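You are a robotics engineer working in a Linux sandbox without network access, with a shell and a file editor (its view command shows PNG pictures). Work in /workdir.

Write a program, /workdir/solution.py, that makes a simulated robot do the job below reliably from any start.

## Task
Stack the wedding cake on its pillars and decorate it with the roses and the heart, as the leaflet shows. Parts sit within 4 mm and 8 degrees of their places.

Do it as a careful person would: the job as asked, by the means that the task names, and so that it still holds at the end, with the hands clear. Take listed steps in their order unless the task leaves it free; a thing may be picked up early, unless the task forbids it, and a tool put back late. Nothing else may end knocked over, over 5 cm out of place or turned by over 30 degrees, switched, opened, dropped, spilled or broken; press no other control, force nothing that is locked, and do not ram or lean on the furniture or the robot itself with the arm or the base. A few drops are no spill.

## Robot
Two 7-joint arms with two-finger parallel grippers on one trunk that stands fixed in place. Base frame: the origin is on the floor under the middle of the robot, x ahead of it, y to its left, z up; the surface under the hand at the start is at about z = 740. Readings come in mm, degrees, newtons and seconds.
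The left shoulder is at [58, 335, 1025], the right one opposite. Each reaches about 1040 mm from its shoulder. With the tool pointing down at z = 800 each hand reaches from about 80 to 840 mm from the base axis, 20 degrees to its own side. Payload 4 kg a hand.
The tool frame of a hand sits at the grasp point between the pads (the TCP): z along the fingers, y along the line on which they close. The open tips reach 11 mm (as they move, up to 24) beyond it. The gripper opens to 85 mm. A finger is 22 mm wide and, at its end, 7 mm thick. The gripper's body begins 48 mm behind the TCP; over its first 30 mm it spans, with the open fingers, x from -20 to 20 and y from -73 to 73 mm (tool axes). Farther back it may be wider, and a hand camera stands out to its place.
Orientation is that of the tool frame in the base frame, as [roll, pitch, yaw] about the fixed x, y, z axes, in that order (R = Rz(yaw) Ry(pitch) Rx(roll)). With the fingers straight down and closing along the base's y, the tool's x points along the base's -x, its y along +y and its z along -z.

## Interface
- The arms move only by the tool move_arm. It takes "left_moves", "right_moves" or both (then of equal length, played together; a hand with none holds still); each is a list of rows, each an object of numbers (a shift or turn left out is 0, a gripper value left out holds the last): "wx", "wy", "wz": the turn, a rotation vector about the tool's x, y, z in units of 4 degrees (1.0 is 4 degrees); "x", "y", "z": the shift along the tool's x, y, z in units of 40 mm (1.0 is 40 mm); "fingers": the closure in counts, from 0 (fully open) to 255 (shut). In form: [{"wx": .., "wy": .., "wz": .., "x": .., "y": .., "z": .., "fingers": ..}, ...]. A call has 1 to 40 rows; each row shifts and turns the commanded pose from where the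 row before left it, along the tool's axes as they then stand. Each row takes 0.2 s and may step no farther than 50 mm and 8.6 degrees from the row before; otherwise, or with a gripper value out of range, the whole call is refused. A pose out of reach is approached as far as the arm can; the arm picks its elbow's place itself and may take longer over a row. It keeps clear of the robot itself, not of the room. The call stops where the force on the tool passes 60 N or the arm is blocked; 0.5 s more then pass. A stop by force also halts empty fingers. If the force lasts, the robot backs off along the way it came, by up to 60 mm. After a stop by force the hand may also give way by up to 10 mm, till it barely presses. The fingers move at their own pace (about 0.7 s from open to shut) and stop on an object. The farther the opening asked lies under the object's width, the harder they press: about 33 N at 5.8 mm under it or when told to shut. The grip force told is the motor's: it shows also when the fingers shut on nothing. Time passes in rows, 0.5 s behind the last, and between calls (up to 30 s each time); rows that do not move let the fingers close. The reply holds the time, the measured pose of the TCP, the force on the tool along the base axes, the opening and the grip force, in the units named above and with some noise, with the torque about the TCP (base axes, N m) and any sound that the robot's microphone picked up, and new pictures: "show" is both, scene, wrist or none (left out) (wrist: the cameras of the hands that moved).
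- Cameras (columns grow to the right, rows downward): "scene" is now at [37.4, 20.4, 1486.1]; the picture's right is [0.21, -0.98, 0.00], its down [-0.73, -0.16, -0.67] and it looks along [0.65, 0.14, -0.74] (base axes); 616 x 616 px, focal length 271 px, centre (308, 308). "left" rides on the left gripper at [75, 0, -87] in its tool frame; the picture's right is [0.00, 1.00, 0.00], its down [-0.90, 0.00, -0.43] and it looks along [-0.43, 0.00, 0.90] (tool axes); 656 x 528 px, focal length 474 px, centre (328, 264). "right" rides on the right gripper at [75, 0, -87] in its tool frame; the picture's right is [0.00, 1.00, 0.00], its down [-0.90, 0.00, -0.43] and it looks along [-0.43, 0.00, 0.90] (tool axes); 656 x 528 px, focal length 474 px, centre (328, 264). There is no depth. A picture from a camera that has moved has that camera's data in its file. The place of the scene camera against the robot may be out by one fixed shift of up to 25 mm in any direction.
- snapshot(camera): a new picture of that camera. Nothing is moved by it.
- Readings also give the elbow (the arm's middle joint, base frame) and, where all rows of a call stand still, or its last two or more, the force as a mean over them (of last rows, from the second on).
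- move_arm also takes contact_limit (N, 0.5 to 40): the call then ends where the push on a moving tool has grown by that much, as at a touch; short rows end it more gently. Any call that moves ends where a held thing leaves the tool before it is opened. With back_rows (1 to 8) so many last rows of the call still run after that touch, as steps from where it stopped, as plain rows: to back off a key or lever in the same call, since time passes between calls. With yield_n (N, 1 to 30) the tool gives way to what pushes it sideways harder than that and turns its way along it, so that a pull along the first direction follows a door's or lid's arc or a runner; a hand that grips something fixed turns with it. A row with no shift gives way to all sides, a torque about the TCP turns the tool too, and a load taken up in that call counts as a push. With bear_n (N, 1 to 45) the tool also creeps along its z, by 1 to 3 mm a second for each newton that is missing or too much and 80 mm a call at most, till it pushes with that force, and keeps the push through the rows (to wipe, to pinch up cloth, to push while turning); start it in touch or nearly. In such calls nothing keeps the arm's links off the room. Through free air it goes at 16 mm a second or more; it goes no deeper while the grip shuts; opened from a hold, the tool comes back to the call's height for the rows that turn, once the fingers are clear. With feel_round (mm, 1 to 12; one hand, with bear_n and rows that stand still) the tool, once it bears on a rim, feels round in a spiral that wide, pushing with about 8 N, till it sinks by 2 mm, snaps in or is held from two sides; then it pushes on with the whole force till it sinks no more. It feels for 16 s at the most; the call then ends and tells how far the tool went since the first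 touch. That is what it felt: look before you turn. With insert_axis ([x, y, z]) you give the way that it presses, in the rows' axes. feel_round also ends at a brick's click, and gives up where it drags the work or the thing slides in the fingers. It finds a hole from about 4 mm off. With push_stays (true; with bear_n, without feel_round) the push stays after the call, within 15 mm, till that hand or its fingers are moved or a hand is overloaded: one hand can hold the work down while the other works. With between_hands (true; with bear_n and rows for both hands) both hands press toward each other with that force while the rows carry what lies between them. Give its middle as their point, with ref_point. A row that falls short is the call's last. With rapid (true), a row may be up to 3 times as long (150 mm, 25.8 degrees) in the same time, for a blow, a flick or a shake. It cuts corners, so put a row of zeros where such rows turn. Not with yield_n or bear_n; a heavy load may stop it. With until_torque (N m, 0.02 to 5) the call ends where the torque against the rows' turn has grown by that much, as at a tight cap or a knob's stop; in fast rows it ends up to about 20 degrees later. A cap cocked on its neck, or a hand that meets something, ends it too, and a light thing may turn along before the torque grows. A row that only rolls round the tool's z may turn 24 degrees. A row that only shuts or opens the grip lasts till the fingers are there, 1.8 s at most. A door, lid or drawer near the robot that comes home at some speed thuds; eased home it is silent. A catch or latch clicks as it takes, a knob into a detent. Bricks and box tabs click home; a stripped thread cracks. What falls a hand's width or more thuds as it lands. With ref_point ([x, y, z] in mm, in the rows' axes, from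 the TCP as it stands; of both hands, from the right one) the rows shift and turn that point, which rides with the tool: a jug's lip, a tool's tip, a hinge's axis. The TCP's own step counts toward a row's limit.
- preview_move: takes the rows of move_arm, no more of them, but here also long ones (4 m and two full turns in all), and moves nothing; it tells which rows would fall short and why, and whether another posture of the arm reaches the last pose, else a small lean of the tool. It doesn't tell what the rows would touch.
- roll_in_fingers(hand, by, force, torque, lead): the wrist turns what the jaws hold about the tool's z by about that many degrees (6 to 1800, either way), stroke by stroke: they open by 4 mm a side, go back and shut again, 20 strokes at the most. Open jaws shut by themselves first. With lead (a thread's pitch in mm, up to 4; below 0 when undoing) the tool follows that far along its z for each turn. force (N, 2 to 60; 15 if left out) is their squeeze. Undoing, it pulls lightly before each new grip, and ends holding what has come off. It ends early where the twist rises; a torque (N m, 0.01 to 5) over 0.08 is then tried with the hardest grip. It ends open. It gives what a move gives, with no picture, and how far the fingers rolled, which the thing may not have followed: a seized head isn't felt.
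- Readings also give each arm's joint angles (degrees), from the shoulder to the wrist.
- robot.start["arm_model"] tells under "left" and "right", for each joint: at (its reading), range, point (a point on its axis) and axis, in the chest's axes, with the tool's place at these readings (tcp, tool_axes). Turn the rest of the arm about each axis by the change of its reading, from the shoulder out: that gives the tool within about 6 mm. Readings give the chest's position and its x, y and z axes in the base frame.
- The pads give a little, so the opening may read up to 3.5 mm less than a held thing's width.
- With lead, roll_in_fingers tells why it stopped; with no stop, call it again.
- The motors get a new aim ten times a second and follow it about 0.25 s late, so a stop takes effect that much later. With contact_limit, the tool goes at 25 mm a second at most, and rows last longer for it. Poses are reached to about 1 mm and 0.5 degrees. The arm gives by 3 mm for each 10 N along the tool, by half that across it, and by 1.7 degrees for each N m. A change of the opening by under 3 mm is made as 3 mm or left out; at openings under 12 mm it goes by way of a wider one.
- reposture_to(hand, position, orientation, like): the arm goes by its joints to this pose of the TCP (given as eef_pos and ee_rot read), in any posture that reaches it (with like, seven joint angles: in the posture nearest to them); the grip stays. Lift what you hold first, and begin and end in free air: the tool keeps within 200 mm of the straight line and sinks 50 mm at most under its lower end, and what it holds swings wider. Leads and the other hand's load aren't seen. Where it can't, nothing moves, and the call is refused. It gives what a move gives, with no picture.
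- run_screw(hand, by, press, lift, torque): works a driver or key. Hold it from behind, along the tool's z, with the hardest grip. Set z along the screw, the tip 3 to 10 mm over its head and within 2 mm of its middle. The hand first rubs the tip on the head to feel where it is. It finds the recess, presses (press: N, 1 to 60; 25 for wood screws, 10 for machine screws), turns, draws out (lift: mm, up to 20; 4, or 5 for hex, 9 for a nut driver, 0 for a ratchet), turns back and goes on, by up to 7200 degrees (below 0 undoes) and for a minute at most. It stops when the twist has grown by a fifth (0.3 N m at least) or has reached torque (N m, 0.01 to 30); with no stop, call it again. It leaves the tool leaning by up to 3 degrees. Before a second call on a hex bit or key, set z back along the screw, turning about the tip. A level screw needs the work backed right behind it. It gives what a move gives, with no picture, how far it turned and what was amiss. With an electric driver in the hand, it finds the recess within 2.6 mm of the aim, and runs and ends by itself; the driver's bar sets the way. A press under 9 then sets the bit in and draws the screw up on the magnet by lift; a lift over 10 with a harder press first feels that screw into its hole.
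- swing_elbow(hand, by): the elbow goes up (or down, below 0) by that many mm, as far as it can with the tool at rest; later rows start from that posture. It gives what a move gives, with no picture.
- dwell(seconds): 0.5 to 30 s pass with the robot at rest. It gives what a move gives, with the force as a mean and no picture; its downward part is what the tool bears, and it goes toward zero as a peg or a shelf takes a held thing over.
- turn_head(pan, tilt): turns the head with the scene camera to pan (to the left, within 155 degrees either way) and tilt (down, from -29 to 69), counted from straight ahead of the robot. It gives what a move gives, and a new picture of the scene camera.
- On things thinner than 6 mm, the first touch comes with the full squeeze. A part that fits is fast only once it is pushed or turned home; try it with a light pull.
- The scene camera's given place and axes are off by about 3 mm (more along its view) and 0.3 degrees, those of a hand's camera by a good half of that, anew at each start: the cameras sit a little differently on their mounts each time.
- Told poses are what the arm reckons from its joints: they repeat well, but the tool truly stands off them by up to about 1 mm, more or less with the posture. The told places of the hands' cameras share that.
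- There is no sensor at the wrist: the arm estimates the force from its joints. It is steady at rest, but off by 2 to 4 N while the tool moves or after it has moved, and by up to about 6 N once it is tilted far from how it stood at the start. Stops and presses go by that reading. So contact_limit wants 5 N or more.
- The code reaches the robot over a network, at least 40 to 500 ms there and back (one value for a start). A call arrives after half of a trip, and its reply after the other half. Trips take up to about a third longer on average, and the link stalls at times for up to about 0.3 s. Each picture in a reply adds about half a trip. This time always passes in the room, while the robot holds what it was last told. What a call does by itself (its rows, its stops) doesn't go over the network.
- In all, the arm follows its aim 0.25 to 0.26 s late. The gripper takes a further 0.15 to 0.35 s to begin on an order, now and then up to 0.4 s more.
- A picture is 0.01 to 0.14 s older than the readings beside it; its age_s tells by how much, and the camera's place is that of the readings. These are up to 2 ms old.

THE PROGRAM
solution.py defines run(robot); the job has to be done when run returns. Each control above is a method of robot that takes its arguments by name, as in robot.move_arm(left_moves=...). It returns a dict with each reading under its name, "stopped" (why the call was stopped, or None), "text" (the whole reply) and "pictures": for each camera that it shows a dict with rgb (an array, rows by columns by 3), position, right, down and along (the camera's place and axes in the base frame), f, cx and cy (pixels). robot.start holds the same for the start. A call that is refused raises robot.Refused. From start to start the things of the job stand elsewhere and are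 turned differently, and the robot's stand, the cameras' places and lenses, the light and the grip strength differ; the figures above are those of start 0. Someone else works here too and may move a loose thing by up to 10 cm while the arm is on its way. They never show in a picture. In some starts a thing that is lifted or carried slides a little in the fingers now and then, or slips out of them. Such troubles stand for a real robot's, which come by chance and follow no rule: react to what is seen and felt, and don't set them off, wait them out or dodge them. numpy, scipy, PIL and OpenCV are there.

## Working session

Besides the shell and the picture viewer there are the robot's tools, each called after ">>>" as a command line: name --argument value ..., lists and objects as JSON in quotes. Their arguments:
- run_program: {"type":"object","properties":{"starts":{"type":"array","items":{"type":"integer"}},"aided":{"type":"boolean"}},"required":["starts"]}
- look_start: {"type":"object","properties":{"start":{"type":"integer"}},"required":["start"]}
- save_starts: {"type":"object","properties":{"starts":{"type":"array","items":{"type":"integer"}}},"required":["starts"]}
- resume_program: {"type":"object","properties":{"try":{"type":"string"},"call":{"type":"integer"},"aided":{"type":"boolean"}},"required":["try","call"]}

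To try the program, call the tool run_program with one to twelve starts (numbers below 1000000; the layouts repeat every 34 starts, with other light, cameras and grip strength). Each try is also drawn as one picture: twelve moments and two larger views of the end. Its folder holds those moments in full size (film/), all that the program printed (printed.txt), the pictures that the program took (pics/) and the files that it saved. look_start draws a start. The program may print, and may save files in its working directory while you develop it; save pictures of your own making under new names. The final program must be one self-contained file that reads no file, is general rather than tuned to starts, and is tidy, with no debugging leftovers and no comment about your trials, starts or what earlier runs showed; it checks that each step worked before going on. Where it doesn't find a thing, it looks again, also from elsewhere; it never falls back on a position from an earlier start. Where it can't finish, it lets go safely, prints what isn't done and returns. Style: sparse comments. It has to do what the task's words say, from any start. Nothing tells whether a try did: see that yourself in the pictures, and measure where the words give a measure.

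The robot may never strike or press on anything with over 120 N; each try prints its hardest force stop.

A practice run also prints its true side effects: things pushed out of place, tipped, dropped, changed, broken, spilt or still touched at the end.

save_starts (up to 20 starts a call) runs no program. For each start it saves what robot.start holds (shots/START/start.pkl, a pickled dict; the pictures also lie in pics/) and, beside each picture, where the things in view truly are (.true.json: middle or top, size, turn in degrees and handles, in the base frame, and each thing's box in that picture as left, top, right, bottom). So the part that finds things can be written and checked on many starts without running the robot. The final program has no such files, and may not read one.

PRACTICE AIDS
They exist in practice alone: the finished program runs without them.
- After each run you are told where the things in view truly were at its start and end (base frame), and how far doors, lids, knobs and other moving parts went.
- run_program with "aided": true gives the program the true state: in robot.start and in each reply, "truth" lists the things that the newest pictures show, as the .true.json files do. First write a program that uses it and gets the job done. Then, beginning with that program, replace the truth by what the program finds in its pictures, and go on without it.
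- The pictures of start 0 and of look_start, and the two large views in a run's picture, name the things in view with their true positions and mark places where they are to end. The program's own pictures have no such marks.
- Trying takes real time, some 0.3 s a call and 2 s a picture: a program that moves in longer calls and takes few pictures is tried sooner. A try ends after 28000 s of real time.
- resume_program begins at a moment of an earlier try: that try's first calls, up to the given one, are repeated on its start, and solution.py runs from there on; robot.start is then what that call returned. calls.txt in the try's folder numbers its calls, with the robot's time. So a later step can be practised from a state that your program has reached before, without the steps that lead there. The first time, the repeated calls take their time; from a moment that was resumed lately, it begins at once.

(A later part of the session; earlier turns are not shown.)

View /tmp/m.png

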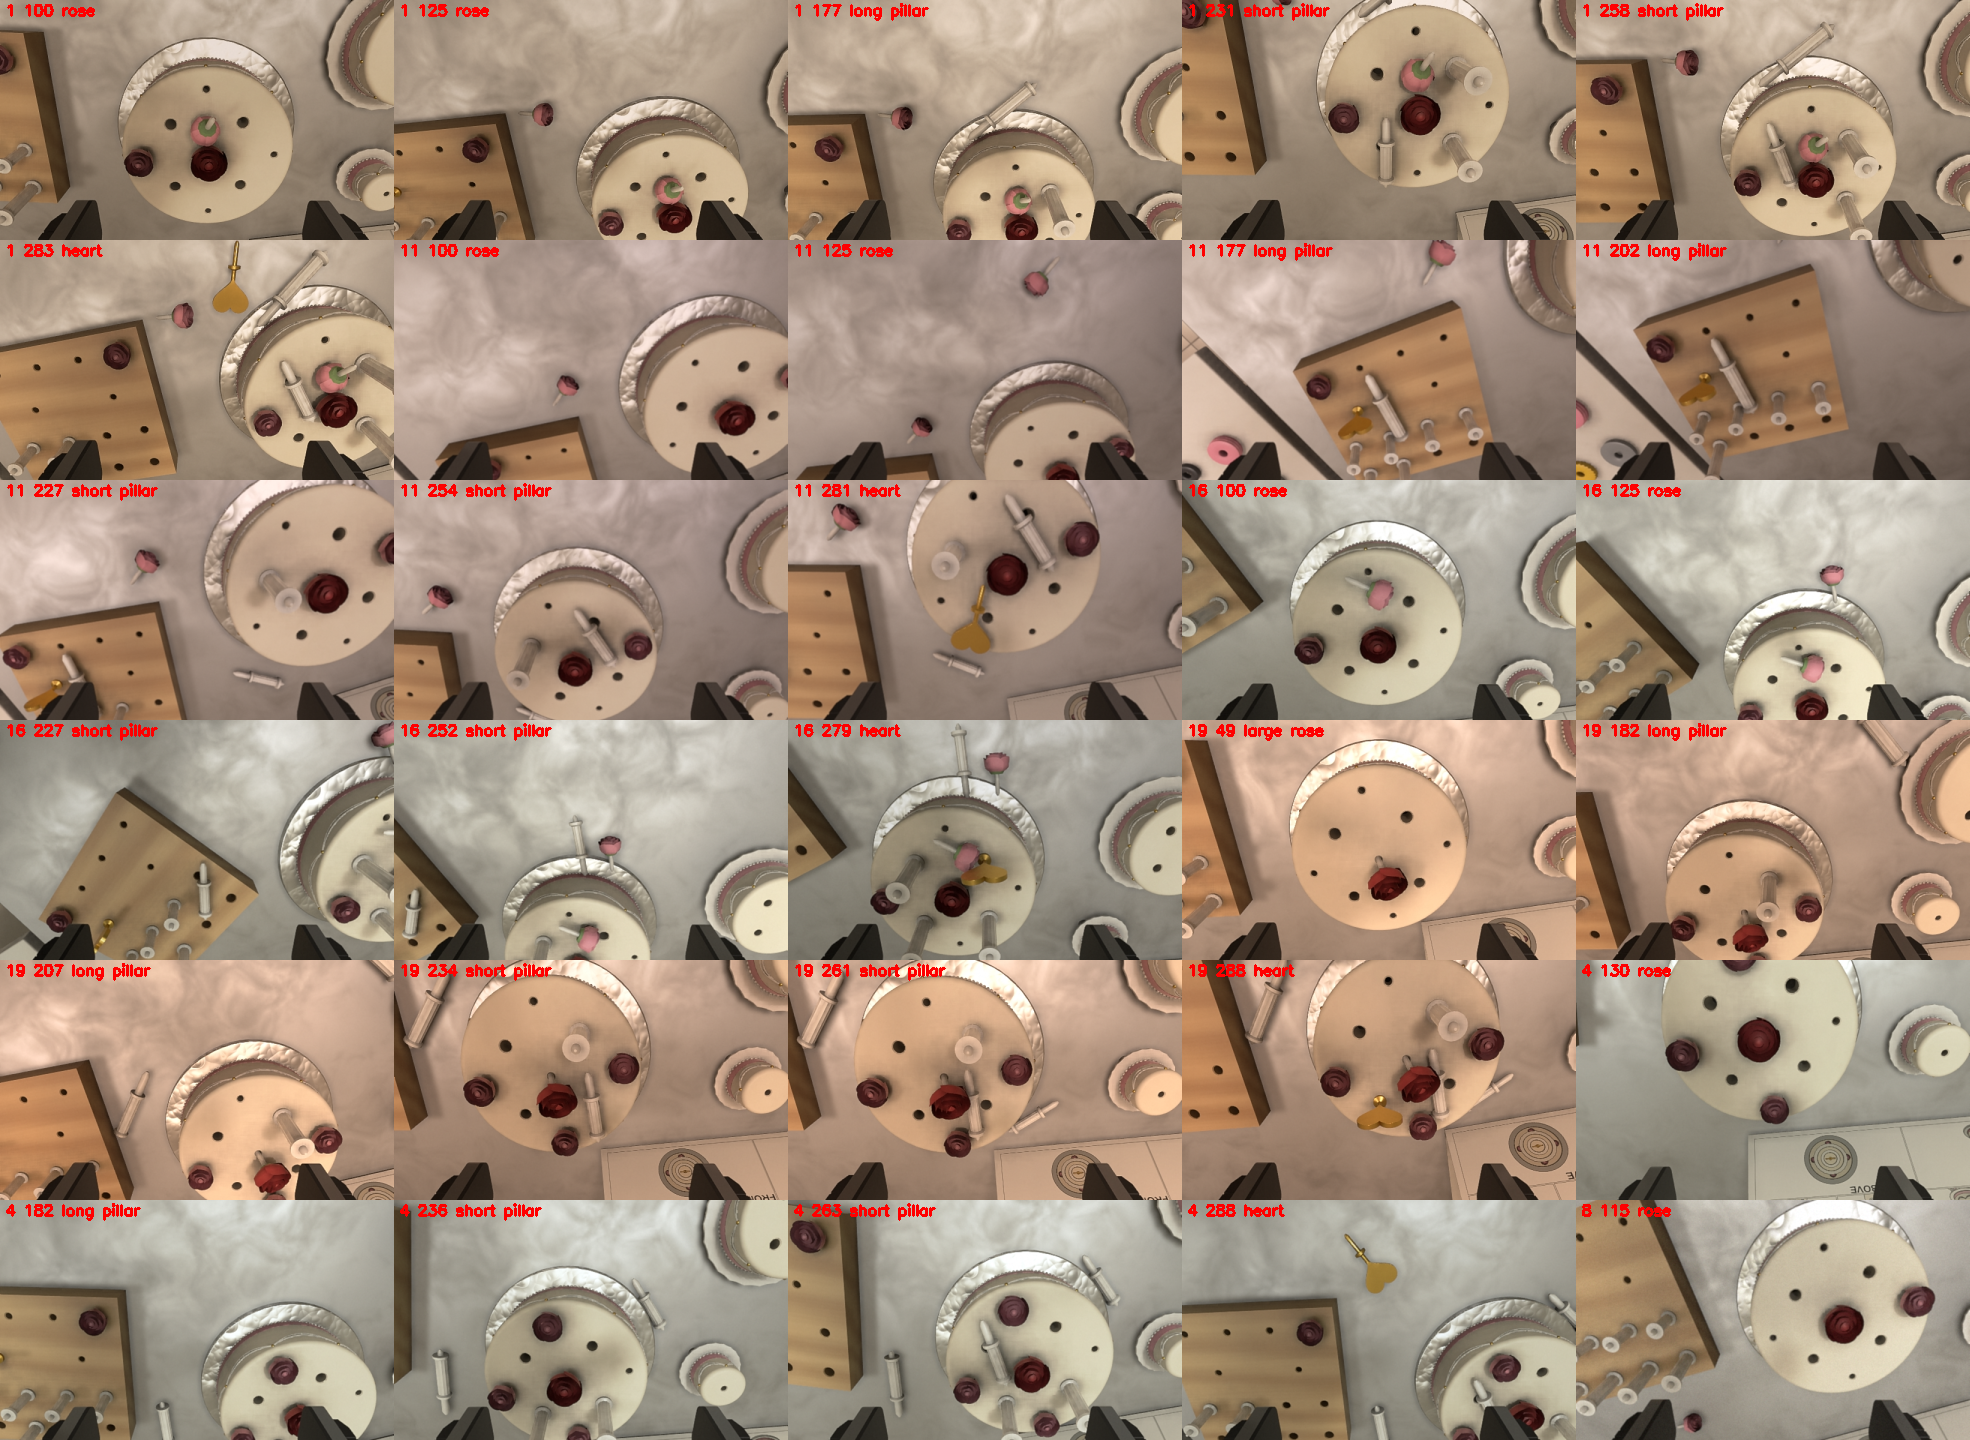

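```bash
cd /workdir/dev; ls; wc -l src/*; cat build.sh; cat src/a_model.py
```

```text
base.py
build.sh
drop.py
e1.py
e2.py
ed.py
ev.py
exp.sh
geo.py
ik.py
inhand.py
joints.py
mock.py
mont.py
moved.py
rec.py
src
src_v1
src_v2
summ.py
t1.py
t10.py
t11.py
t12.py
t13.py
t14.py
t15.py
t2.py
t3.py
t3lib.py
t4.py
t5.py
t6.py
t7.py
t8.py
t9.py
up.py
vis0.py
vm.py
  290 src/a_model.py
  271 src/b_vision.py
  151 src/c_moving.py
  527 src/d_job.py
  128 src/z_dev.py
 1367 total
#!/bin/bash
# build.sh [dev]
cd /workdir/dev/src
cat [a-y]_*.py > ../vm.py
if [ "$1" = dev ]; then cat ../vm.py z_dev.py > /workdir/solution.py; else cp ../vm.py /workdir/solution.py; fi
python3 -m pyflakes ../vm.py 2>/dev/null; python3 -c "import ast;ast.parse(open('/workdir/solution.py').read())"; wc -l ../vm.py
"""Builds the wedding cake in the leaflet's order. Lengths are in mm, angles in degrees."""
from contextlib import suppress
from dataclasses import dataclass
from functools import cached_property, lru_cache
from itertools import combinations, islice, product

import cv2
import numpy as np
from scipy.optimize import differential_evolution, least_squares
from scipy.spatial.transform import Rotation

UP = np.array([0.0, 0.0, 1.0])
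DOWN = np.diag([-1.0, 1.0, -1.0])
SHOULDER = {"left": np.array([58.0, 335.0, 1025.0]), "right": np.array([58.0, -335.0, 1025.0])}
ARM_LENGTH = 712.0
HAND_LENGTH = 309.5
OPEN = 85.3
TABLE = 740.0
CAMERA_AT = np.array([75.0, 0.0, -87.4])
CAMERA_AXES = np.array([[0.0, -0.9027, -0.4303], [1.0, 0.0, 0.0], [0.0, -0.4303, 0.9027]])


class Trouble(Exception):
    """A step did not work."""


# Geometry

def turn(axis, degrees):
    return Rotation.from_euler(axis, degrees, degrees=True).as_matrix()


def wrap(degrees, period=360.0):
    return (degrees + period / 2) % period - period / 2


def bearing(vector):
    return np.degrees(np.arctan2(vector[1], vector[0]))


def ahead(heading):
    return turn("z", heading)[:, 0]


def leaning(heading, lean):
    """Fingers down and leaning toward the heading, with the camera on the rear side."""
    return turn("z", heading) @ turn("y", -lean) @ DOWN


class Pose:
    def __init__(self, p, R=np.eye(3)):
        self.p, self.R = np.array(p, float), R

    def __matmul__(self, other):
        return Pose(self.at(other.p), self.R @ other.R)

    def at(self, points):
        return self.p + np.asarray(points, float) @ self.R.T

    def inverse(self):
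        return Pose(-self.R.T @ self.p, self.R.T)

    def moved(self, shift):
        return Pose(self.p + shift, self.R)

    def turn_to(self, other):
        return Rotation.from_matrix(self.R.T @ other.R).as_rotvec(degrees=True)

    def toward(self, other, share):
        part = Rotation.from_rotvec(self.turn_to(other) * share, degrees=True).as_matrix()
        return Pose(self.p + (other.p - self.p) * share, self.R @ part)

    def distance(self, other):
        return np.linalg.norm(other.p - self.p)

    def near(self, other):
        return self.distance(other) < 5 and abs(wrap(self.yaw - other.yaw)) < 6

    @property
    def yaw(self):
        return bearing(self.R[:, 0])

    @property
    def tilt(self):
        return np.degrees(np.arccos(min(1.0, self.R[2, 2])))


def upright(p, yaw):
    return Pose(p, turn("z", yaw))


def ring(radius, z, count):
    angles = np.arange(count) * 2 * np.pi / count
    return np.c_[radius * np.cos(angles), radius * np.sin(angles), np.full(count, z)]


def grid(*axes):
    return np.stack(np.meshgrid(*axes), -1).reshape(-1, len(axes))


def line(start, goal, step):
    """Poses from start to goal, both included."""
    count = max(start.distance(goal) / step, np.linalg.norm(start.turn_to(goal)) / 7, 1)
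    return [start.toward(goal, share) for share in np.linspace(0, 1, int(np.ceil(count)) + 1)]


# The hand

def fingertip(opening):
    """How far the tips stand beyond the TCP."""
    return np.sqrt(57.5 ** 2 - (37 - (OPEN - opening) / 2) ** 2) - 33


@lru_cache(maxsize=None)
def hand_points(opening):
    def box(x, y, z, step):
        return grid(*(np.linspace(lo, hi, int(np.ceil((hi - lo) / step)) + 1) for lo, hi in (x, y, z)))

    pad, tip = opening / 2, fingertip(opening)
    finger = np.vstack([box((-11, 11), (pad, pad + 8), (tip - 8, tip), 6),
                        box((-11, 11), (pad, pad + 12), (tip - 22, tip - 14), 8),
                        box((-12, 12), (pad, pad + 17), (tip - 36, tip - 29), 9),
                        box((-14, 14), (pad + 12, pad + 31), (tip - 57, tip - 45), 10),
                        box((-20, 20), (pad + 2, pad + 13), (tip - 50, tip - 39), 11),
                        box((-20, 20), (25, 45), (-66, -56), 11),
                        box((-12, 12), (50, 68), (-92, -60), 12)])
    wrist = [ring(46, z, 14) for z in range(-300, -110, 20)]
    return np.vstack([finger, finger * [1, -1, 1], *wrist,
                      box((-37, 37), (-43, 43), (-100, -70), 16),
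                      box((48, 91), (-16, 16), (-106, -72), 12),
                      box((-60, 60), (-45, 45), (-150, -120), 18)])


def clearance(points, columns):
    """Least distance from the points to upright columns, given as rows of x, y, radius and top."""
    side = np.hypot(points[:, :1] - columns[:, 0], points[:, 1:2] - columns[:, 1]) - columns[:, 2]
    over = points[:, 2:] - columns[:, 3]
    return np.where((side > 0) & (over > 0), np.hypot(side, over), np.maximum(side, over)).min()


def spare_reach(pose, hand="left"):
    return ARM_LENGTH - np.linalg.norm(pose.at([0, 0, -HAND_LENGTH]) - SHOULDER[hand])


def cramped(pose):
    """Whether the left arm would be folded up or have its upper arm upright, where it slips into awkward postures."""
    wrist = pose.at([0, 0, -HAND_LENGTH]) - SHOULDER["left"]
    return np.linalg.norm(wrist) < 330 or np.linalg.norm(wrist - 420 * UP) < 365


def facing(point):
    return bearing(point - SHOULDER["left"])


def winding(pose):
    """How far the left hand is turned to the left of its arm. The wrist allows from about 0 to 320."""
    return wrap(pose.yaw - facing(pose.p) + 25) + 155


# The kit

def flanks(*profile):
    """Strokes along both sides of a turned shape, given as (radius, height), seen from its -x side."""
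    return [np.linspace([0, side * r1, z1], [0, side * r2, z2], 4)
            for (r1, z1), (r2, z2) in zip(profile, profile[1:]) for side in (1, -1)]


def rims(*circles):
    """Strokes along the near side of these circles, or the far side where the radius is negative."""
    angles = np.radians(np.linspace(10, 60, 4))
    return [np.c_[-r * np.cos(angles), side * r * np.sin(angles), np.full(4, z)]
            for r, z in circles for side in (1, -1)]


def pillar_outline(spike, stem, collar, top):
    return np.array(flanks((1.3, -spike), (stem, 4.5 - spike), (stem, -spike / 2), (stem, -6))
                    + flanks((collar, 0.3), (collar, 3.3)) + flanks((3, top + 1), (3, top + 5), (1.3, top + 8.5))
                    + rims((1.3, -spike), (collar, 0.3), (collar, 3.3), (collar, top - 2.7), (collar, top + 0.2)))


def heart_outline():
    t = np.radians([np.linspace(start, start + 15, 4) for start in (25, 45, 105, 125)])
    height = 35.8 + 1.28 * (13 * np.cos(t) - 5 * np.cos(2 * t) - 2 * np.cos(3 * t) - np.cos(4 * t))
    half = np.stack([np.where(t < 1.5, 0, -2.5), 20.7 * np.sin(t) ** 3, height], -1)
    return np.array([*half, *half * [1, -1, 1], *flanks((0.6, -23), (2.3, -20.5), (2.3, -11), (2.3, -4)),
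                     *flanks((6.7, 0.9), (6.7, 3.6)), *rims((0.6, -23), (6.7, 0.9))])


@dataclass(eq=False)
class Kind:
    """A part with a spike. Its origin lies where it meets the surface it stands in."""
    name: str
    radius: float
    height: float
    spike: float
    hole: float
    width: float
    opening: float
    grips: tuple
    outline: np.ndarray

    def tools(self):
        """The tool's poses on the part. A grip is a lean and the place of the pads' front corner."""
        corner = Pose([11, 0, -fingertip(self.width)])
        return [Pose([past, 0, level], leaning(0, lean)) @ corner for lean, past, level in self.grips]

    def points(self):
        return np.vstack([[0, 0, -self.spike], ring(self.hole, 6 - self.spike, 4), ring(self.radius, 0, 8)])


LARGE_ROSE = Kind("large rose", 17.5, 26, 24, 3.0, 34, 48, ((15, 8.5, 10), (25, 9.5, 13.5)),
                  np.array(rims((11, 2.4), (-16, 22.4))))
ROSE = Kind("rose", 13.5, 22, 24, 3.0, 26.5, 40, ((15, 8.5, 10), (25, 9, 13)),
            np.array(rims((8.4, 2), (-12.4, 19))))
LONG_PILLAR = Kind("long pillar", 10, 73, 32, 5.3, 14.6, 32, ((35, 11, 31), (28, 9, 26), (43, 11, 37)),
                   pillar_outline(32, 4.6, 10, 65))
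SHORT_PILLAR = Kind("short pillar", 8.5, 53, 24, 4.5, 12, 28, ((35, 8, 18), (26, 5.5, 13.5), (43, 8, 22)),
                    pillar_outline(24, 3.7, 8.2, 45))
HEART = Kind("heart", 20, 52, 23, 3.0, 41, 56, ((35, 14, 39), (45, 14, 43)), heart_outline())
ROSES = (LARGE_ROSE, ROSE)


@dataclass(eq=False)
class Site:
    """A hole for one kind of part."""
    kind: Kind
    u: float
    v: float
    filled: bool = False


@dataclass
class Mark:
    """Something on a stand that shows as a blob in a picture."""
    look: str
    point: np.ndarray
    size: float
    site: Site = None


class Stand:
    """A tier or the rack. Its place is the middle of its foot, and level the height it should rest at."""

    def __init__(self, name, height, radius, sites, bulk, beads=0):
        self.name, self.height, self.radius, self.sites = name, height, radius, sites
        self.bulk, self.beads = bulk, beads
        self.place, self.level = None, TABLE

    def hole(self, site):
        return self.place.at([site.u, site.v, self.height])

    def top(self):
        return self.place.at([0, 0, self.height])

    def marks(self):
        marks = [Mark("gold", point, 1.6) for point in ring(self.radius + 0.6, self.height - 7, self.beads)]
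        for site in self.sites:
            kind, point = site.kind, np.array([site.u, site.v, self.height])
            if not site.filled:
                marks.append(Mark("dark", point - 0.5 * UP, kind.hole, site))
            elif kind in ROSES:
                marks.append(Mark("red", point + 0.55 * kind.height * UP, kind.radius, site))
        return marks

    def columns(self, body=True, without=None):
        local = list(self.bulk) if body else []
        for site in self.sites:
            if site.filled and site is not without:
                top = self.height + site.kind.height
                spread = [(v, 4.5) for v in range(-16, 17, 4)] if site.kind is HEART else [(0, site.kind.radius)]
                local += [(site.u, site.v + v, radius, top) for v, radius in spread]
        return [(*self.place.at([u, v, 0])[:2], radius, self.place.p[2] + top) for u, v, radius, top in local]


def square(kind, half):
    return [Site(kind, u, v) for u in (half, -half) for v in (half, -half)]


def make_stands():
    cross = [Site(ROSE, u, v) for u, v in ((70, 0), (0, 70), (0, -70), (-70, 0))]
    rows = [Site(kind, u, v, True) for kind, u in ((ROSE, -78), (SHORT_PILLAR, 26), (LONG_PILLAR, 78))
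            for v in (75, 25, -25, -75)]
    return (Stand("rack", 42, 100, [Site(LARGE_ROSE, -26, 50, True), Site(HEART, -26, -50, True), *rows],
                  [(u, v, 50, 42) for u in (-70, 0, 70) for v in (-67, 0, 67)]),
            Stand("bottom tier", 82, 90, [Site(LARGE_ROSE, 0, 0), *cross, *square(LONG_PILLAR, 36)],
                  [(0, 0, 112, 12), (0, 0, 92, 82)], beads=8),
            Stand("middle tier", 66, 55, square(SHORT_PILLAR, 21), [(0, 0, 72, 14), (0, 0, 57, 66)], beads=8),
            Stand("small tier", 59, 27, [Site(HEART, 0, 0)], [(0, 0, 41, 14), (0, 0, 29, 59)], beads=4))
```

```bash
cd /workdir/dev; cat src/b_vision.py
```

```text
# Seeing

def log_colour(picture):
    return np.log(cv2.GaussianBlur(picture["rgb"].astype(np.float32), (0, 0), 0.7) + 4)


def colour_cast(picture):
    """Most of a picture taken from above shows the grey table."""
    usable = (picture["rgb"].max(2) < 250) & (picture["rgb"].min(2) > 50)
    colour = log_colour(picture)[usable]
    return np.median(colour - colour[:, 1:2], axis=0)


def blobs(mask, least, most):
    count, labels, stats, _ = cv2.connectedComponentsWithStats(mask.astype(np.uint8))
    found = []
    for label in range(1, count):
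        x, y, w, h, area = stats[label]
        if least <= area <= most and x > 0 and y > 0 and x + w < mask.shape[1] and y + h < mask.shape[0]:
            rows, cols = np.nonzero(labels[y:y + h, x:x + w] == label)
            found.append(np.c_[cols + x, rows + y].astype(float))
    return found


class View:
    """A picture of the left hand's camera. Mount is the camera's true pose in the tool frame."""

    def __init__(self, picture, mount, cast):
        axes = np.stack([picture["right"], picture["down"], picture["along"]], 1)
        R = Rotation.from_matrix(axes @ CAMERA_AXES.T).as_matrix()
        self.tool = Pose(picture["position"] - R @ CAMERA_AT, R)
        self.eye = self.tool @ mount
        self.f, self.centre = picture["f"], np.array([picture["cx"], picture["cy"]]) - 0.5
        colour = log_colour(picture) - cast
        self.light = colour.mean(2)
        self.yellow = colour[..., 1] - colour[..., 2]
        self.red = colour[..., 0] - colour[..., 1] - self.yellow

    def project(self, points):
        local = (points - self.eye.p) @ self.eye.R
        return local[..., :2] / local[..., 2:] * self.f + self.centre

    def on_plane(self, pixels, z):
        rays = np.insert((np.atleast_2d(pixels) - self.centre) / self.f, 2, 1, axis=1) @ self.eye.R.T
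        return self.eye.p + rays * (z - self.eye.p[2]) / np.minimum(rays[:, 2:], -1e-3)

    def scale(self, point):
        """Millimetres to a pixel at that point."""
        return (point - self.eye.p) @ self.eye.R[:, 2] / self.f

    def sample(self, channel, points):
        pixels = self.project(points).astype(np.float32).reshape(-1, points.shape[-2], 2)
        return cv2.remap(channel, pixels, None, cv2.INTER_LINEAR).reshape(points.shape[:-1] + channel.shape[2:])

    def slopes(self, blur):
        """How brightness and colour change to the right and downward."""
        smooth = cv2.GaussianBlur(np.dstack([self.light, self.yellow + self.red]), (0, 0), blur)
        return np.dstack([cv2.Sobel(smooth, -1, 1, 0), cv2.Sobel(smooth, -1, 0, 1)]) * blur / 3

    @cached_property
    def blobs(self):
        around = cv2.morphologyEx(self.light, cv2.MORPH_CLOSE, np.ones((55, 55), np.uint8))
        golden = cv2.morphologyEx(self.yellow, cv2.MORPH_TOPHAT, np.ones((33, 33), np.uint8))
        red = cv2.morphologyEx(np.uint8(self.red > 0.24), cv2.MORPH_CLOSE, np.ones((3, 3), np.uint8))
        return {"dark": blobs((self.light < around - 0.53) & (self.red < 0.2), 6, 2500),
                "gold": blobs((golden > 0.21) & (self.light > np.log(38)), 3, 900),
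                "red": blobs(red, 80, 40000)}

    def spots(self, look, size, z):
        """Pixels and places, at height z, of the blobs that have this look and radius."""
        found = []
        for blob in self.blobs[look]:
            pixel = blob.mean(0)
            point = self.on_plane(pixel, z)[0]
            if look == "dark":
                narrow, wide = 2 * np.sqrt(np.abs(np.linalg.eigvalsh(np.cov(self.on_plane(blob, z)[:, :2].T))))
                fits = abs(wide - size - 0.3) < 0.85 and narrow > 0.72 * wide
            else:
                slant = np.cos(np.arctan(np.linalg.norm(pixel - self.centre) / self.f))
                share = np.sqrt(len(blob) / np.pi * slant) * self.scale(point) / size
                fits = 0.5 < share < 1.7 if look == "gold" else 0.8 < share < 1.15
            if fits:
                found.append((pixel, point))
        return found


@dataclass
class Match:
    view: View
    mark: Mark
    pixel: np.ndarray
    point: np.ndarray

    def misfit(self, place):
        point = place.at(self.mark.point)
        doubt = {"dark": 0.3, "gold": 0.45, "red": 1.5}[self.mark.look]
        return (self.view.project(point) - self.pixel) * self.view.scale(point) / doubt


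def agreeing(matches, place):
    """The matches that agree with this place, one for each mark in each view, and their score."""
    points = place.at([match.mark.point for match in matches])
    eyes = np.array([match.view.eye.p for match in matches])
    rays = np.array([match.point for match in matches]) - eyes
    gaps = np.linalg.norm(np.cross(points - eyes, rays), axis=1) / np.linalg.norm(rays, axis=1)
    best = {}
    for k in np.nonzero(gaps < 4)[0]:
        match, key = matches[k], (id(matches[k].view), id(matches[k].mark))
        if match.mark.look == "gold" and ahead(bearing(points[k] - place.p)) @ rays[k] > -0.2 * np.linalg.norm(rays[k]):
            continue
        if gaps[k] < best.get(key, (4 if match.mark.look == "red" else 2.6,))[0]:
            best[key] = (gaps[k], match)
    return [match for _, match in best.values()], sum(1 - gap / 10 for gap, _ in best.values())


def has_ribbon(view, stand, place):
    toward = bearing(view.eye.p - place.p)
    points = np.array([place.p + ahead(toward + a) * stand.radius + z * UP
                       for z in (19, 23, 27) for a in range(-60, 61, 20)])
    return (view.sample(view.red, points).reshape(3, -1).max(0) > 0.12).sum() >= 3


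def ribbon_shift(view, stand, place):
    """How much higher than expected the top of the tier's ribbon shows."""
    heights, toward = np.arange(10, 45, 0.25), bearing(view.eye.p - place.p)
    points = np.array([place.p + ahead(toward + a) * stand.radius + heights[:, None] * UP for a in range(-20, 21, 5)])
    red = np.median(view.sample(view.red, points), axis=0)
    return heights[red > max(0.12, red.max() / 2)].max(initial=0) - 29.2


def pairings(views, stand, guess):
    """Every blob with every mark of the stand that it may be."""
    level = stand.level if guess is None else guess.p[2]
    matches, spots = [], {}
    for view, mark in product(views, stand.marks()):
        key = (id(view), mark.look, mark.size, mark.point[2])
        if key not in spots:
            spots[key] = view.spots(mark.look, mark.size, level + mark.point[2])
        matches += [Match(view, mark, pixel, point) for pixel, point in spots[key]
                    if guess is None or np.linalg.norm((point - guess.p)[:2]) < 2 * stand.radius + 130]
    return matches


def in_place(view, stand):
    """Whether the view, which may be a grazing one, shows the stand where it is thought to be."""
    matches = pairings([view], stand, stand.place)
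    count = len(agreeing(matches, stand.place)[0]) if matches else 0
    return count + (stand.beads > 0 and has_ribbon(view, stand, stand.place)) >= 2


def identify(views, stand, guess, others=()):
    """The stand's place and the matches that show it. Of places that fit alike, the one nearest the guess is taken."""
    level = stand.level if guess is None else guess.p[2]
    matches = pairings(views, stand, guess)
    old_yaw = 0 if guess is None else guess.yaw
    places = [(old_yaw, match, match) for match in matches]
    for a, b in combinations(matches, 2):
        wanted, seen = (b.mark.point - a.mark.point)[:2], (b.point - a.point)[:2]
        if np.hypot(*wanted) > 15 and abs(np.hypot(*wanted) - np.hypot(*seen)) < 3:
            places.append((bearing(seen) - bearing(wanted), a, b))
    best = (0, None, [])
    for yaw, a, b in places:
        place = upright((a.point + b.point - turn("z", yaw) @ (a.mark.point + b.mark.point)) / 2, yaw)
        place.p[2] = level
        if any(np.linalg.norm((place.p - other.place.p)[:2]) < other.radius + stand.radius for other in others):
            continue
        found, score = agreeing(matches, place)
        swung = abs(wrap(yaw - old_yaw))
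        score -= swung / 150
        if guess is None or np.linalg.norm((place.p - guess.p)[:2]) > 12 or swung > 12:
            enough = len(found) >= 4 or (len(stand.sites) == 1 and any(match.mark.site for match in found))
            if not enough or (stand.beads and len(found) < 6 and not has_ribbon(views[0], stand, place)):
                continue
            score -= 0.9
        if score > best[0]:
            best = (score, place, found)
    return best[1:]


def refine(matches, place, level, slack, firm):
    """The place that fits the matches best. Slack says how far height and tilt may be off;
    a firm place is given up only as far as the matches demand."""
    def changed(q):
        return Pose(place.p + q[:3], Rotation.from_rotvec(q[3:], degrees=True).as_matrix() @ place.R)

    def misfits(q):
        expected = [*(q[:2] / (1.5 if firm else 20)), (place.p[2] + q[2] - level) / slack,
                    *(q[3:5] / (0.3 * slack)), q[5] / (1.2 if firm else 5)]
        return np.concatenate([*(match.misfit(changed(q)) for match in matches), expected])

    result = changed(least_squares(misfits, np.zeros(6), loss="soft_l1", f_scale=1.5).x)
    return result if slack > 2 else upright(result.p, result.yaw)


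def fit_mount(view):
    """The camera's pose on the hand, from the edges of the open fingers, and the misfit in pixels."""
    def find(edge, span):
        pixels = view.project(view.tool.at(edge))
        inside = view.project(view.tool.at([5, 1.05 * edge[0, 1], 0]))
        normal = (pixels[-1] - pixels[0])[::-1] * [1, -1]
        normal *= np.sign(normal @ (pixels[7] - inside)) / np.linalg.norm(normal)
        steps = np.arange(-span, span, 0.25)
        across = (pixels[:, None] + steps[:, None] * normal).astype(np.float32)
        profile = np.median(cv2.remap(np.exp(view.light), across, None, cv2.INTER_LINEAR), axis=0)
        slope = np.gradient(profile).clip(1e-3)
        weights = slope ** 2 * (np.abs(steps - steps[np.argmax(slope / profile)]) < 2.5)
        return edge[7], pixels[7] + normal * np.average(steps, weights=weights), normal

    def misfits(at):
        view.eye = view.tool @ Pose(at, CAMERA_AXES)
        return np.array([(view.project(view.tool.at(point)) - pixel) @ normal for point, pixel, normal in found])

    edges = [np.linspace(start, end, 15) * [1, side * OPEN / 2, 1] for side in (1, -1)
             for start, end in (((-11, 1, -20), (-11, 1, 2)), ((-6, 1, 10.8), (7, 1, 10.8)))]
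    at = CAMERA_AT
    for span in (28, 8):
        found = [find(edge, span) for edge in edges]
        at = least_squares(misfits, at, loss="soft_l1", f_scale=0.5).x
        misfit = np.abs(misfits(at)).max()
    return Pose(at, CAMERA_AXES), misfit


def fit_outline(view, strokes, guess, pivot, drop, rise, pitch, roll=0):
    """The pose at which the strokes lie best on edges in the picture, and how well, from 0 to 1.
    It may lie lower or higher than the guess, and pitched or rolled about the height of the pivot."""
    def cost(trials, slopes):
        R = Rotation.from_euler("xy", trials[:, 3:], degrees=True).as_matrix()
        points = guess.at((strokes - pivot * UP) @ R.transpose(0, 2, 1)[:, None] + pivot * UP + trials[:, None, None, :3])
        along = np.gradient(view.project(points), axis=2)
        along /= np.linalg.norm(along, axis=3, keepdims=True)
        change = view.sample(slopes, points.reshape(len(trials), -1, 3)).reshape(*points.shape[:3], 4)
        edges = np.linalg.norm((change[..., :2] * along[..., 1:] - change[..., 2:] * along[..., :1]).mean(2), axis=2)
        return np.abs(trials) @ [0.006, 0.006, 0.002, 0.002, 0.002] - (edges / (edges + 0.08)).mean(1)

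    depth, coarse = min(pitch, 4), 2 if roll else 1
    soft, sharp = view.slopes(1.6), view.slopes(0.8)
    trials = grid(np.linspace(-depth, depth, 5), [0], np.arange(-drop, rise, 0.4 * coarse),
                  np.arange(-roll, roll + 1, 2), np.arange(-pitch, pitch + 1, coarse))
    costs = np.concatenate([cost(part, soft) for part in np.array_split(trials, len(trials) // 2000 + 1)])
    trials = trials[np.argsort(costs)[:80]]
    trials += np.random.default_rng(0).normal(size=trials.shape) * [0.3, 0.3, 0, 0.3, 0]
    bounds = [(-1.5 * depth, 1.5 * depth), (-2, 2), (-drop, rise), (-roll - 2, roll + 2), (-pitch, pitch)]
    best = differential_evolution(lambda q: cost(q.T, sharp), bounds, strategy="rand1bin", maxiter=40, tol=1e-3,
                                  mutation=(0.4, 0.8), recombination=0.95, seed=0, polish=False, init=trials,
                                  updating="deferred", vectorized=True)
    x, y, z, rolled, pitched = best.x * [1, bool(roll), 1, bool(roll), 1]
    return guess @ Pose([x, y, z + pivot], turn("xy", [rolled, pitched])) @ Pose(-pivot * UP), -best.fun


def fit_hold(view, kind, tool):
    """The tool's pose on the part in its fingers, which may have slid."""
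    guess, pivot = view.tool @ tool.inverse(), tool.at([0, 0, 12])[2]
    near, wide = ((3, 3, 0), (10, 6, 0)) if kind in ROSES else ((3, 3, 2), (20, 12, 24, 14 * (kind is HEART)))
    (near, near_score), (wide, wide_score) = (fit_outline(view, kind.outline, guess, pivot, *limits)
                                              for limits in (near, wide))
    part, tip = wide if wide_score > near_score + 0.04 else near, Pose([0, 0, -kind.spike])
    return part.inverse() @ view.tool if (part @ tip).distance(guess @ tip) > 2 else tool


def hole_shows(view, stand, site):
    hole = stand.hole(site)
    return any(np.linalg.norm(point - hole) < 2.5 for _, point in view.spots("dark", site.kind.hole, hole[2]))


def standing(view, stand, site):
    """Whether a part is seen to stand in this hole."""
    kind, hole = site.kind, stand.hole(site)
    if kind in ROSES:
        return (view.sample(view.red, hole + ring(0.6 * kind.radius, 0.6 * kind.height, 12)) > 0.24).sum() >= 11
    guess = upright(hole, stand.place.yaw if kind is HEART else bearing(hole - view.eye.p))
    return fit_outline(view, kind.outline[kind.outline[:, 0, 2] > 0], guess, 0, 2, 5, 2)[1] > 0.45
```

```bash
cd /workdir/dev; cat src/c_moving.py
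```

```text
# Moving

POSTURE = [-5, 18, -35, 85, 10, 84, 147]
PLATE = 71.3
LIFTER_SLOPE = 35


def row(a, b):
    values = [*(a.R.T @ (b.p - a.p) / 40), *(a.turn_to(b) / 4)]
    return dict(zip(("x", "y", "z", "wx", "wy", "wz"), map(float, values)))


def rows(path):
    return [row(a, b) for a, b in zip(path, path[1:])]


def closure(opening):
    return int(np.clip(round((OPEN - opening) / OPEN * 255), 0, 255))


def through(stops, step):
    return stops[:1] + [pose for a, b in zip(stops, stops[1:]) for pose in line(a, b, step)[1:]]


def routes(start, goal):
    """Ways from start to goal, shortest first: straight, or raised and drawn back toward the robot."""
    found = []
    for rise, back, late in product((0, 40, 90, 150, 220, 300, 380), (0, 70, 150, 240), (False, True)):
        level = min(start.p[2], goal.p[2]) + rise
        limit = max(max(start.p[0], goal.p[0]) - back, 330)
        first, last = (Pose([min(end.p[0], limit), end.p[1], max(end.p[2], level)], end.R) for end in (start, goal))
        stops = [start, first, last, goal]
        if late:
            stops[1:3] = Pose([*start.p[:2], first.p[2]], start.R), first, last, Pose([*goal.p[:2], last.p[2]], goal.R)
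        stops = stops[:1] + [b for a, b in zip(stops, stops[1:]) if a.distance(b) > 0 or a.R is not b.R]
        found.append((sum(a.distance(b) + 10 for a, b in zip(stops, stops[1:])), stops))
    return [stops for _, stops in sorted(dict(found).items())]


def is_free(stops, points, columns, hand, wanted):
    """Whether the route is in reach and keeps the wanted margin, which may shrink toward its ends."""
    ends = [(end, clearance(end.at(points), columns)) for end in (stops[0], stops[-1])]
    reach = min(12, *(spare_reach(end, hand) for end, _ in ends))
    for pose in through(stops, 14)[1:-1]:
        margin = min(wanted, *(room + 0.15 * pose.distance(end) - 1 for end, room in ends))
        if spare_reach(pose, hand) < reach or clearance(pose.at(points), columns) < margin:
            return False
    return True


class Arms:
    """The robot's controls. Moves return why they were stopped, or None."""

    def __init__(self, robot):
        self.robot, self.state = robot, robot.start

    def pose(self, hand="left"):
        return Pose(self.state[f"{hand}_eef_pos"], turn("xyz", self.state[f"{hand}_ee_rot"]))

    def width(self, hand="left"):
        return self.state[f"{hand}_grip_width"]

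    def send(self, paths, opening, options):
        moves = {f"{hand}_moves": rows(path) + [{}] * 3 for hand, path in paths.items()}
        first = next(iter(moves.values()))
        if opening is not None:
            first[0]["fingers"] = closure(opening)
        for k in range(0, len(first), 40):
            self.state = self.robot.move_arm(**{name: part[k:k + 40] for name, part in moves.items()}, **options)
            if self.state["stopped"]:
                break
        return self.state["stopped"]

    def play(self, paths, opening=None, **options):
        """A light grip may be told as lost while it holds; the move goes on unless the fingers have shut further."""
        for _ in range(8):
            hand, path = next(iter(paths.items()))
            width = self.width(hand)
            stopped = self.send(paths, opening, options)
            if "left the tool" not in (stopped or "") or self.width(hand) < width - 3:
                break
            pose = self.pose(hand)
            nearest = np.argmin([pose.distance(other) + np.linalg.norm(pose.turn_to(other)) for other in path])
            paths = {hand: [pose, *path[nearest:]]}
        return stopped

    def go(self, goal, step, hand="left", **options):
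        return self.play({hand: line(self.pose(hand), goal, step)}, **options)

    def shift(self, by, step, hand="left", **options):
        return self.go(self.pose(hand).moved(by), step, hand, **options)

    def lower(self, goal, step, point=(0, 0, 0), hand="left", **options):
        """Brings a point of the tool over its goal and then straight there. The wrist, which has play, keeps still."""
        pose = self.pose(hand)
        way = goal.at(point) - pose.at(point)
        over = pose.moved([way[0], way[1], np.clip(way[2], -1, 1)])
        return self.play({hand: through([pose, over, pose.moved(way)], step)}, **options)

    def grip(self, opening):
        self.state = self.robot.move_arm(left_moves=[{"fingers": closure(opening)}])

    def wait(self, seconds):
        self.state = self.robot.dwell(seconds=seconds)

    def squeeze(self):
        return np.mean([self.robot.dwell(seconds=0.5)["left_gripper_force"] for _ in range(3)])

    def reposture(self, pose, hand):
        orientation = Rotation.from_matrix(pose.R).as_euler("xyz", degrees=True)
        self.state = self.robot.reposture_to(hand=hand, position=pose.p.tolist(), orientation=orientation.tolist(),
                                             like=POSTURE)

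    def can_follow(self, stops, hand):
        reply = self.robot.preview_move(**{f"{hand}_moves": rows(stops)})
        return f"{hand} hand would fall short" not in reply

    def picture(self):
        return self.robot.snapshot(camera="left")["pictures"]["left"]


class Lifters:
    """Both hands wide open, each with its lower finger as a ramp under the middle tier's plate.
    Across is the direction from the right hand to the left, and gap how far each is drawn back."""

    def __init__(self, centre, across, gap):
        self.centre, self.across, self.gap = centre, across, gap

    def poses(self):
        slope = np.radians(LIFTER_SLOPE)
        level = 1 + 7.5 * np.cos(slope)
        radius = PLATE - (11 - level) / np.tan(slope) + self.gap
        poses = {}
        for hand, side in (("left", 1), ("right", -1)):
            R = turn("z", self.across - 90) @ turn("x", side * (LIFTER_SLOPE - 90)) @ DOWN
            edge = self.centre + side * radius * ahead(self.across) + level * UP
            poses[hand] = Pose(edge - R @ [0, side * OPEN / 2, fingertip(OPEN)], R @ turn("z", 90 + 90 * side))
        return poses

    def move(self, arms, centre, gap, step, across=None, **options):
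        a, b = np.r_[self.centre, self.across, self.gap], np.r_[centre, across or self.across, gap]
        count = int(np.ceil(1.6 * max(np.linalg.norm((b - a) * [1, 1, 1, 4, 1]) / step, 2)))
        shares = (1 - np.cos(np.linspace(0, np.pi, count + 1))) / 2
        poses = [Lifters(q[:3], *q[3:]).poses() for q in a + shares[:, None] * (b - a)]
        stopped = arms.play({hand: [pose[hand] for pose in poses] for hand in SHOULDER}, **options)
        self.centre, self.across, self.gap = b[:3], *b[3:]
        if stopped:
            self.centre = self.centre + arms.pose().p - poses[-1]["left"].p
        return stopped
```

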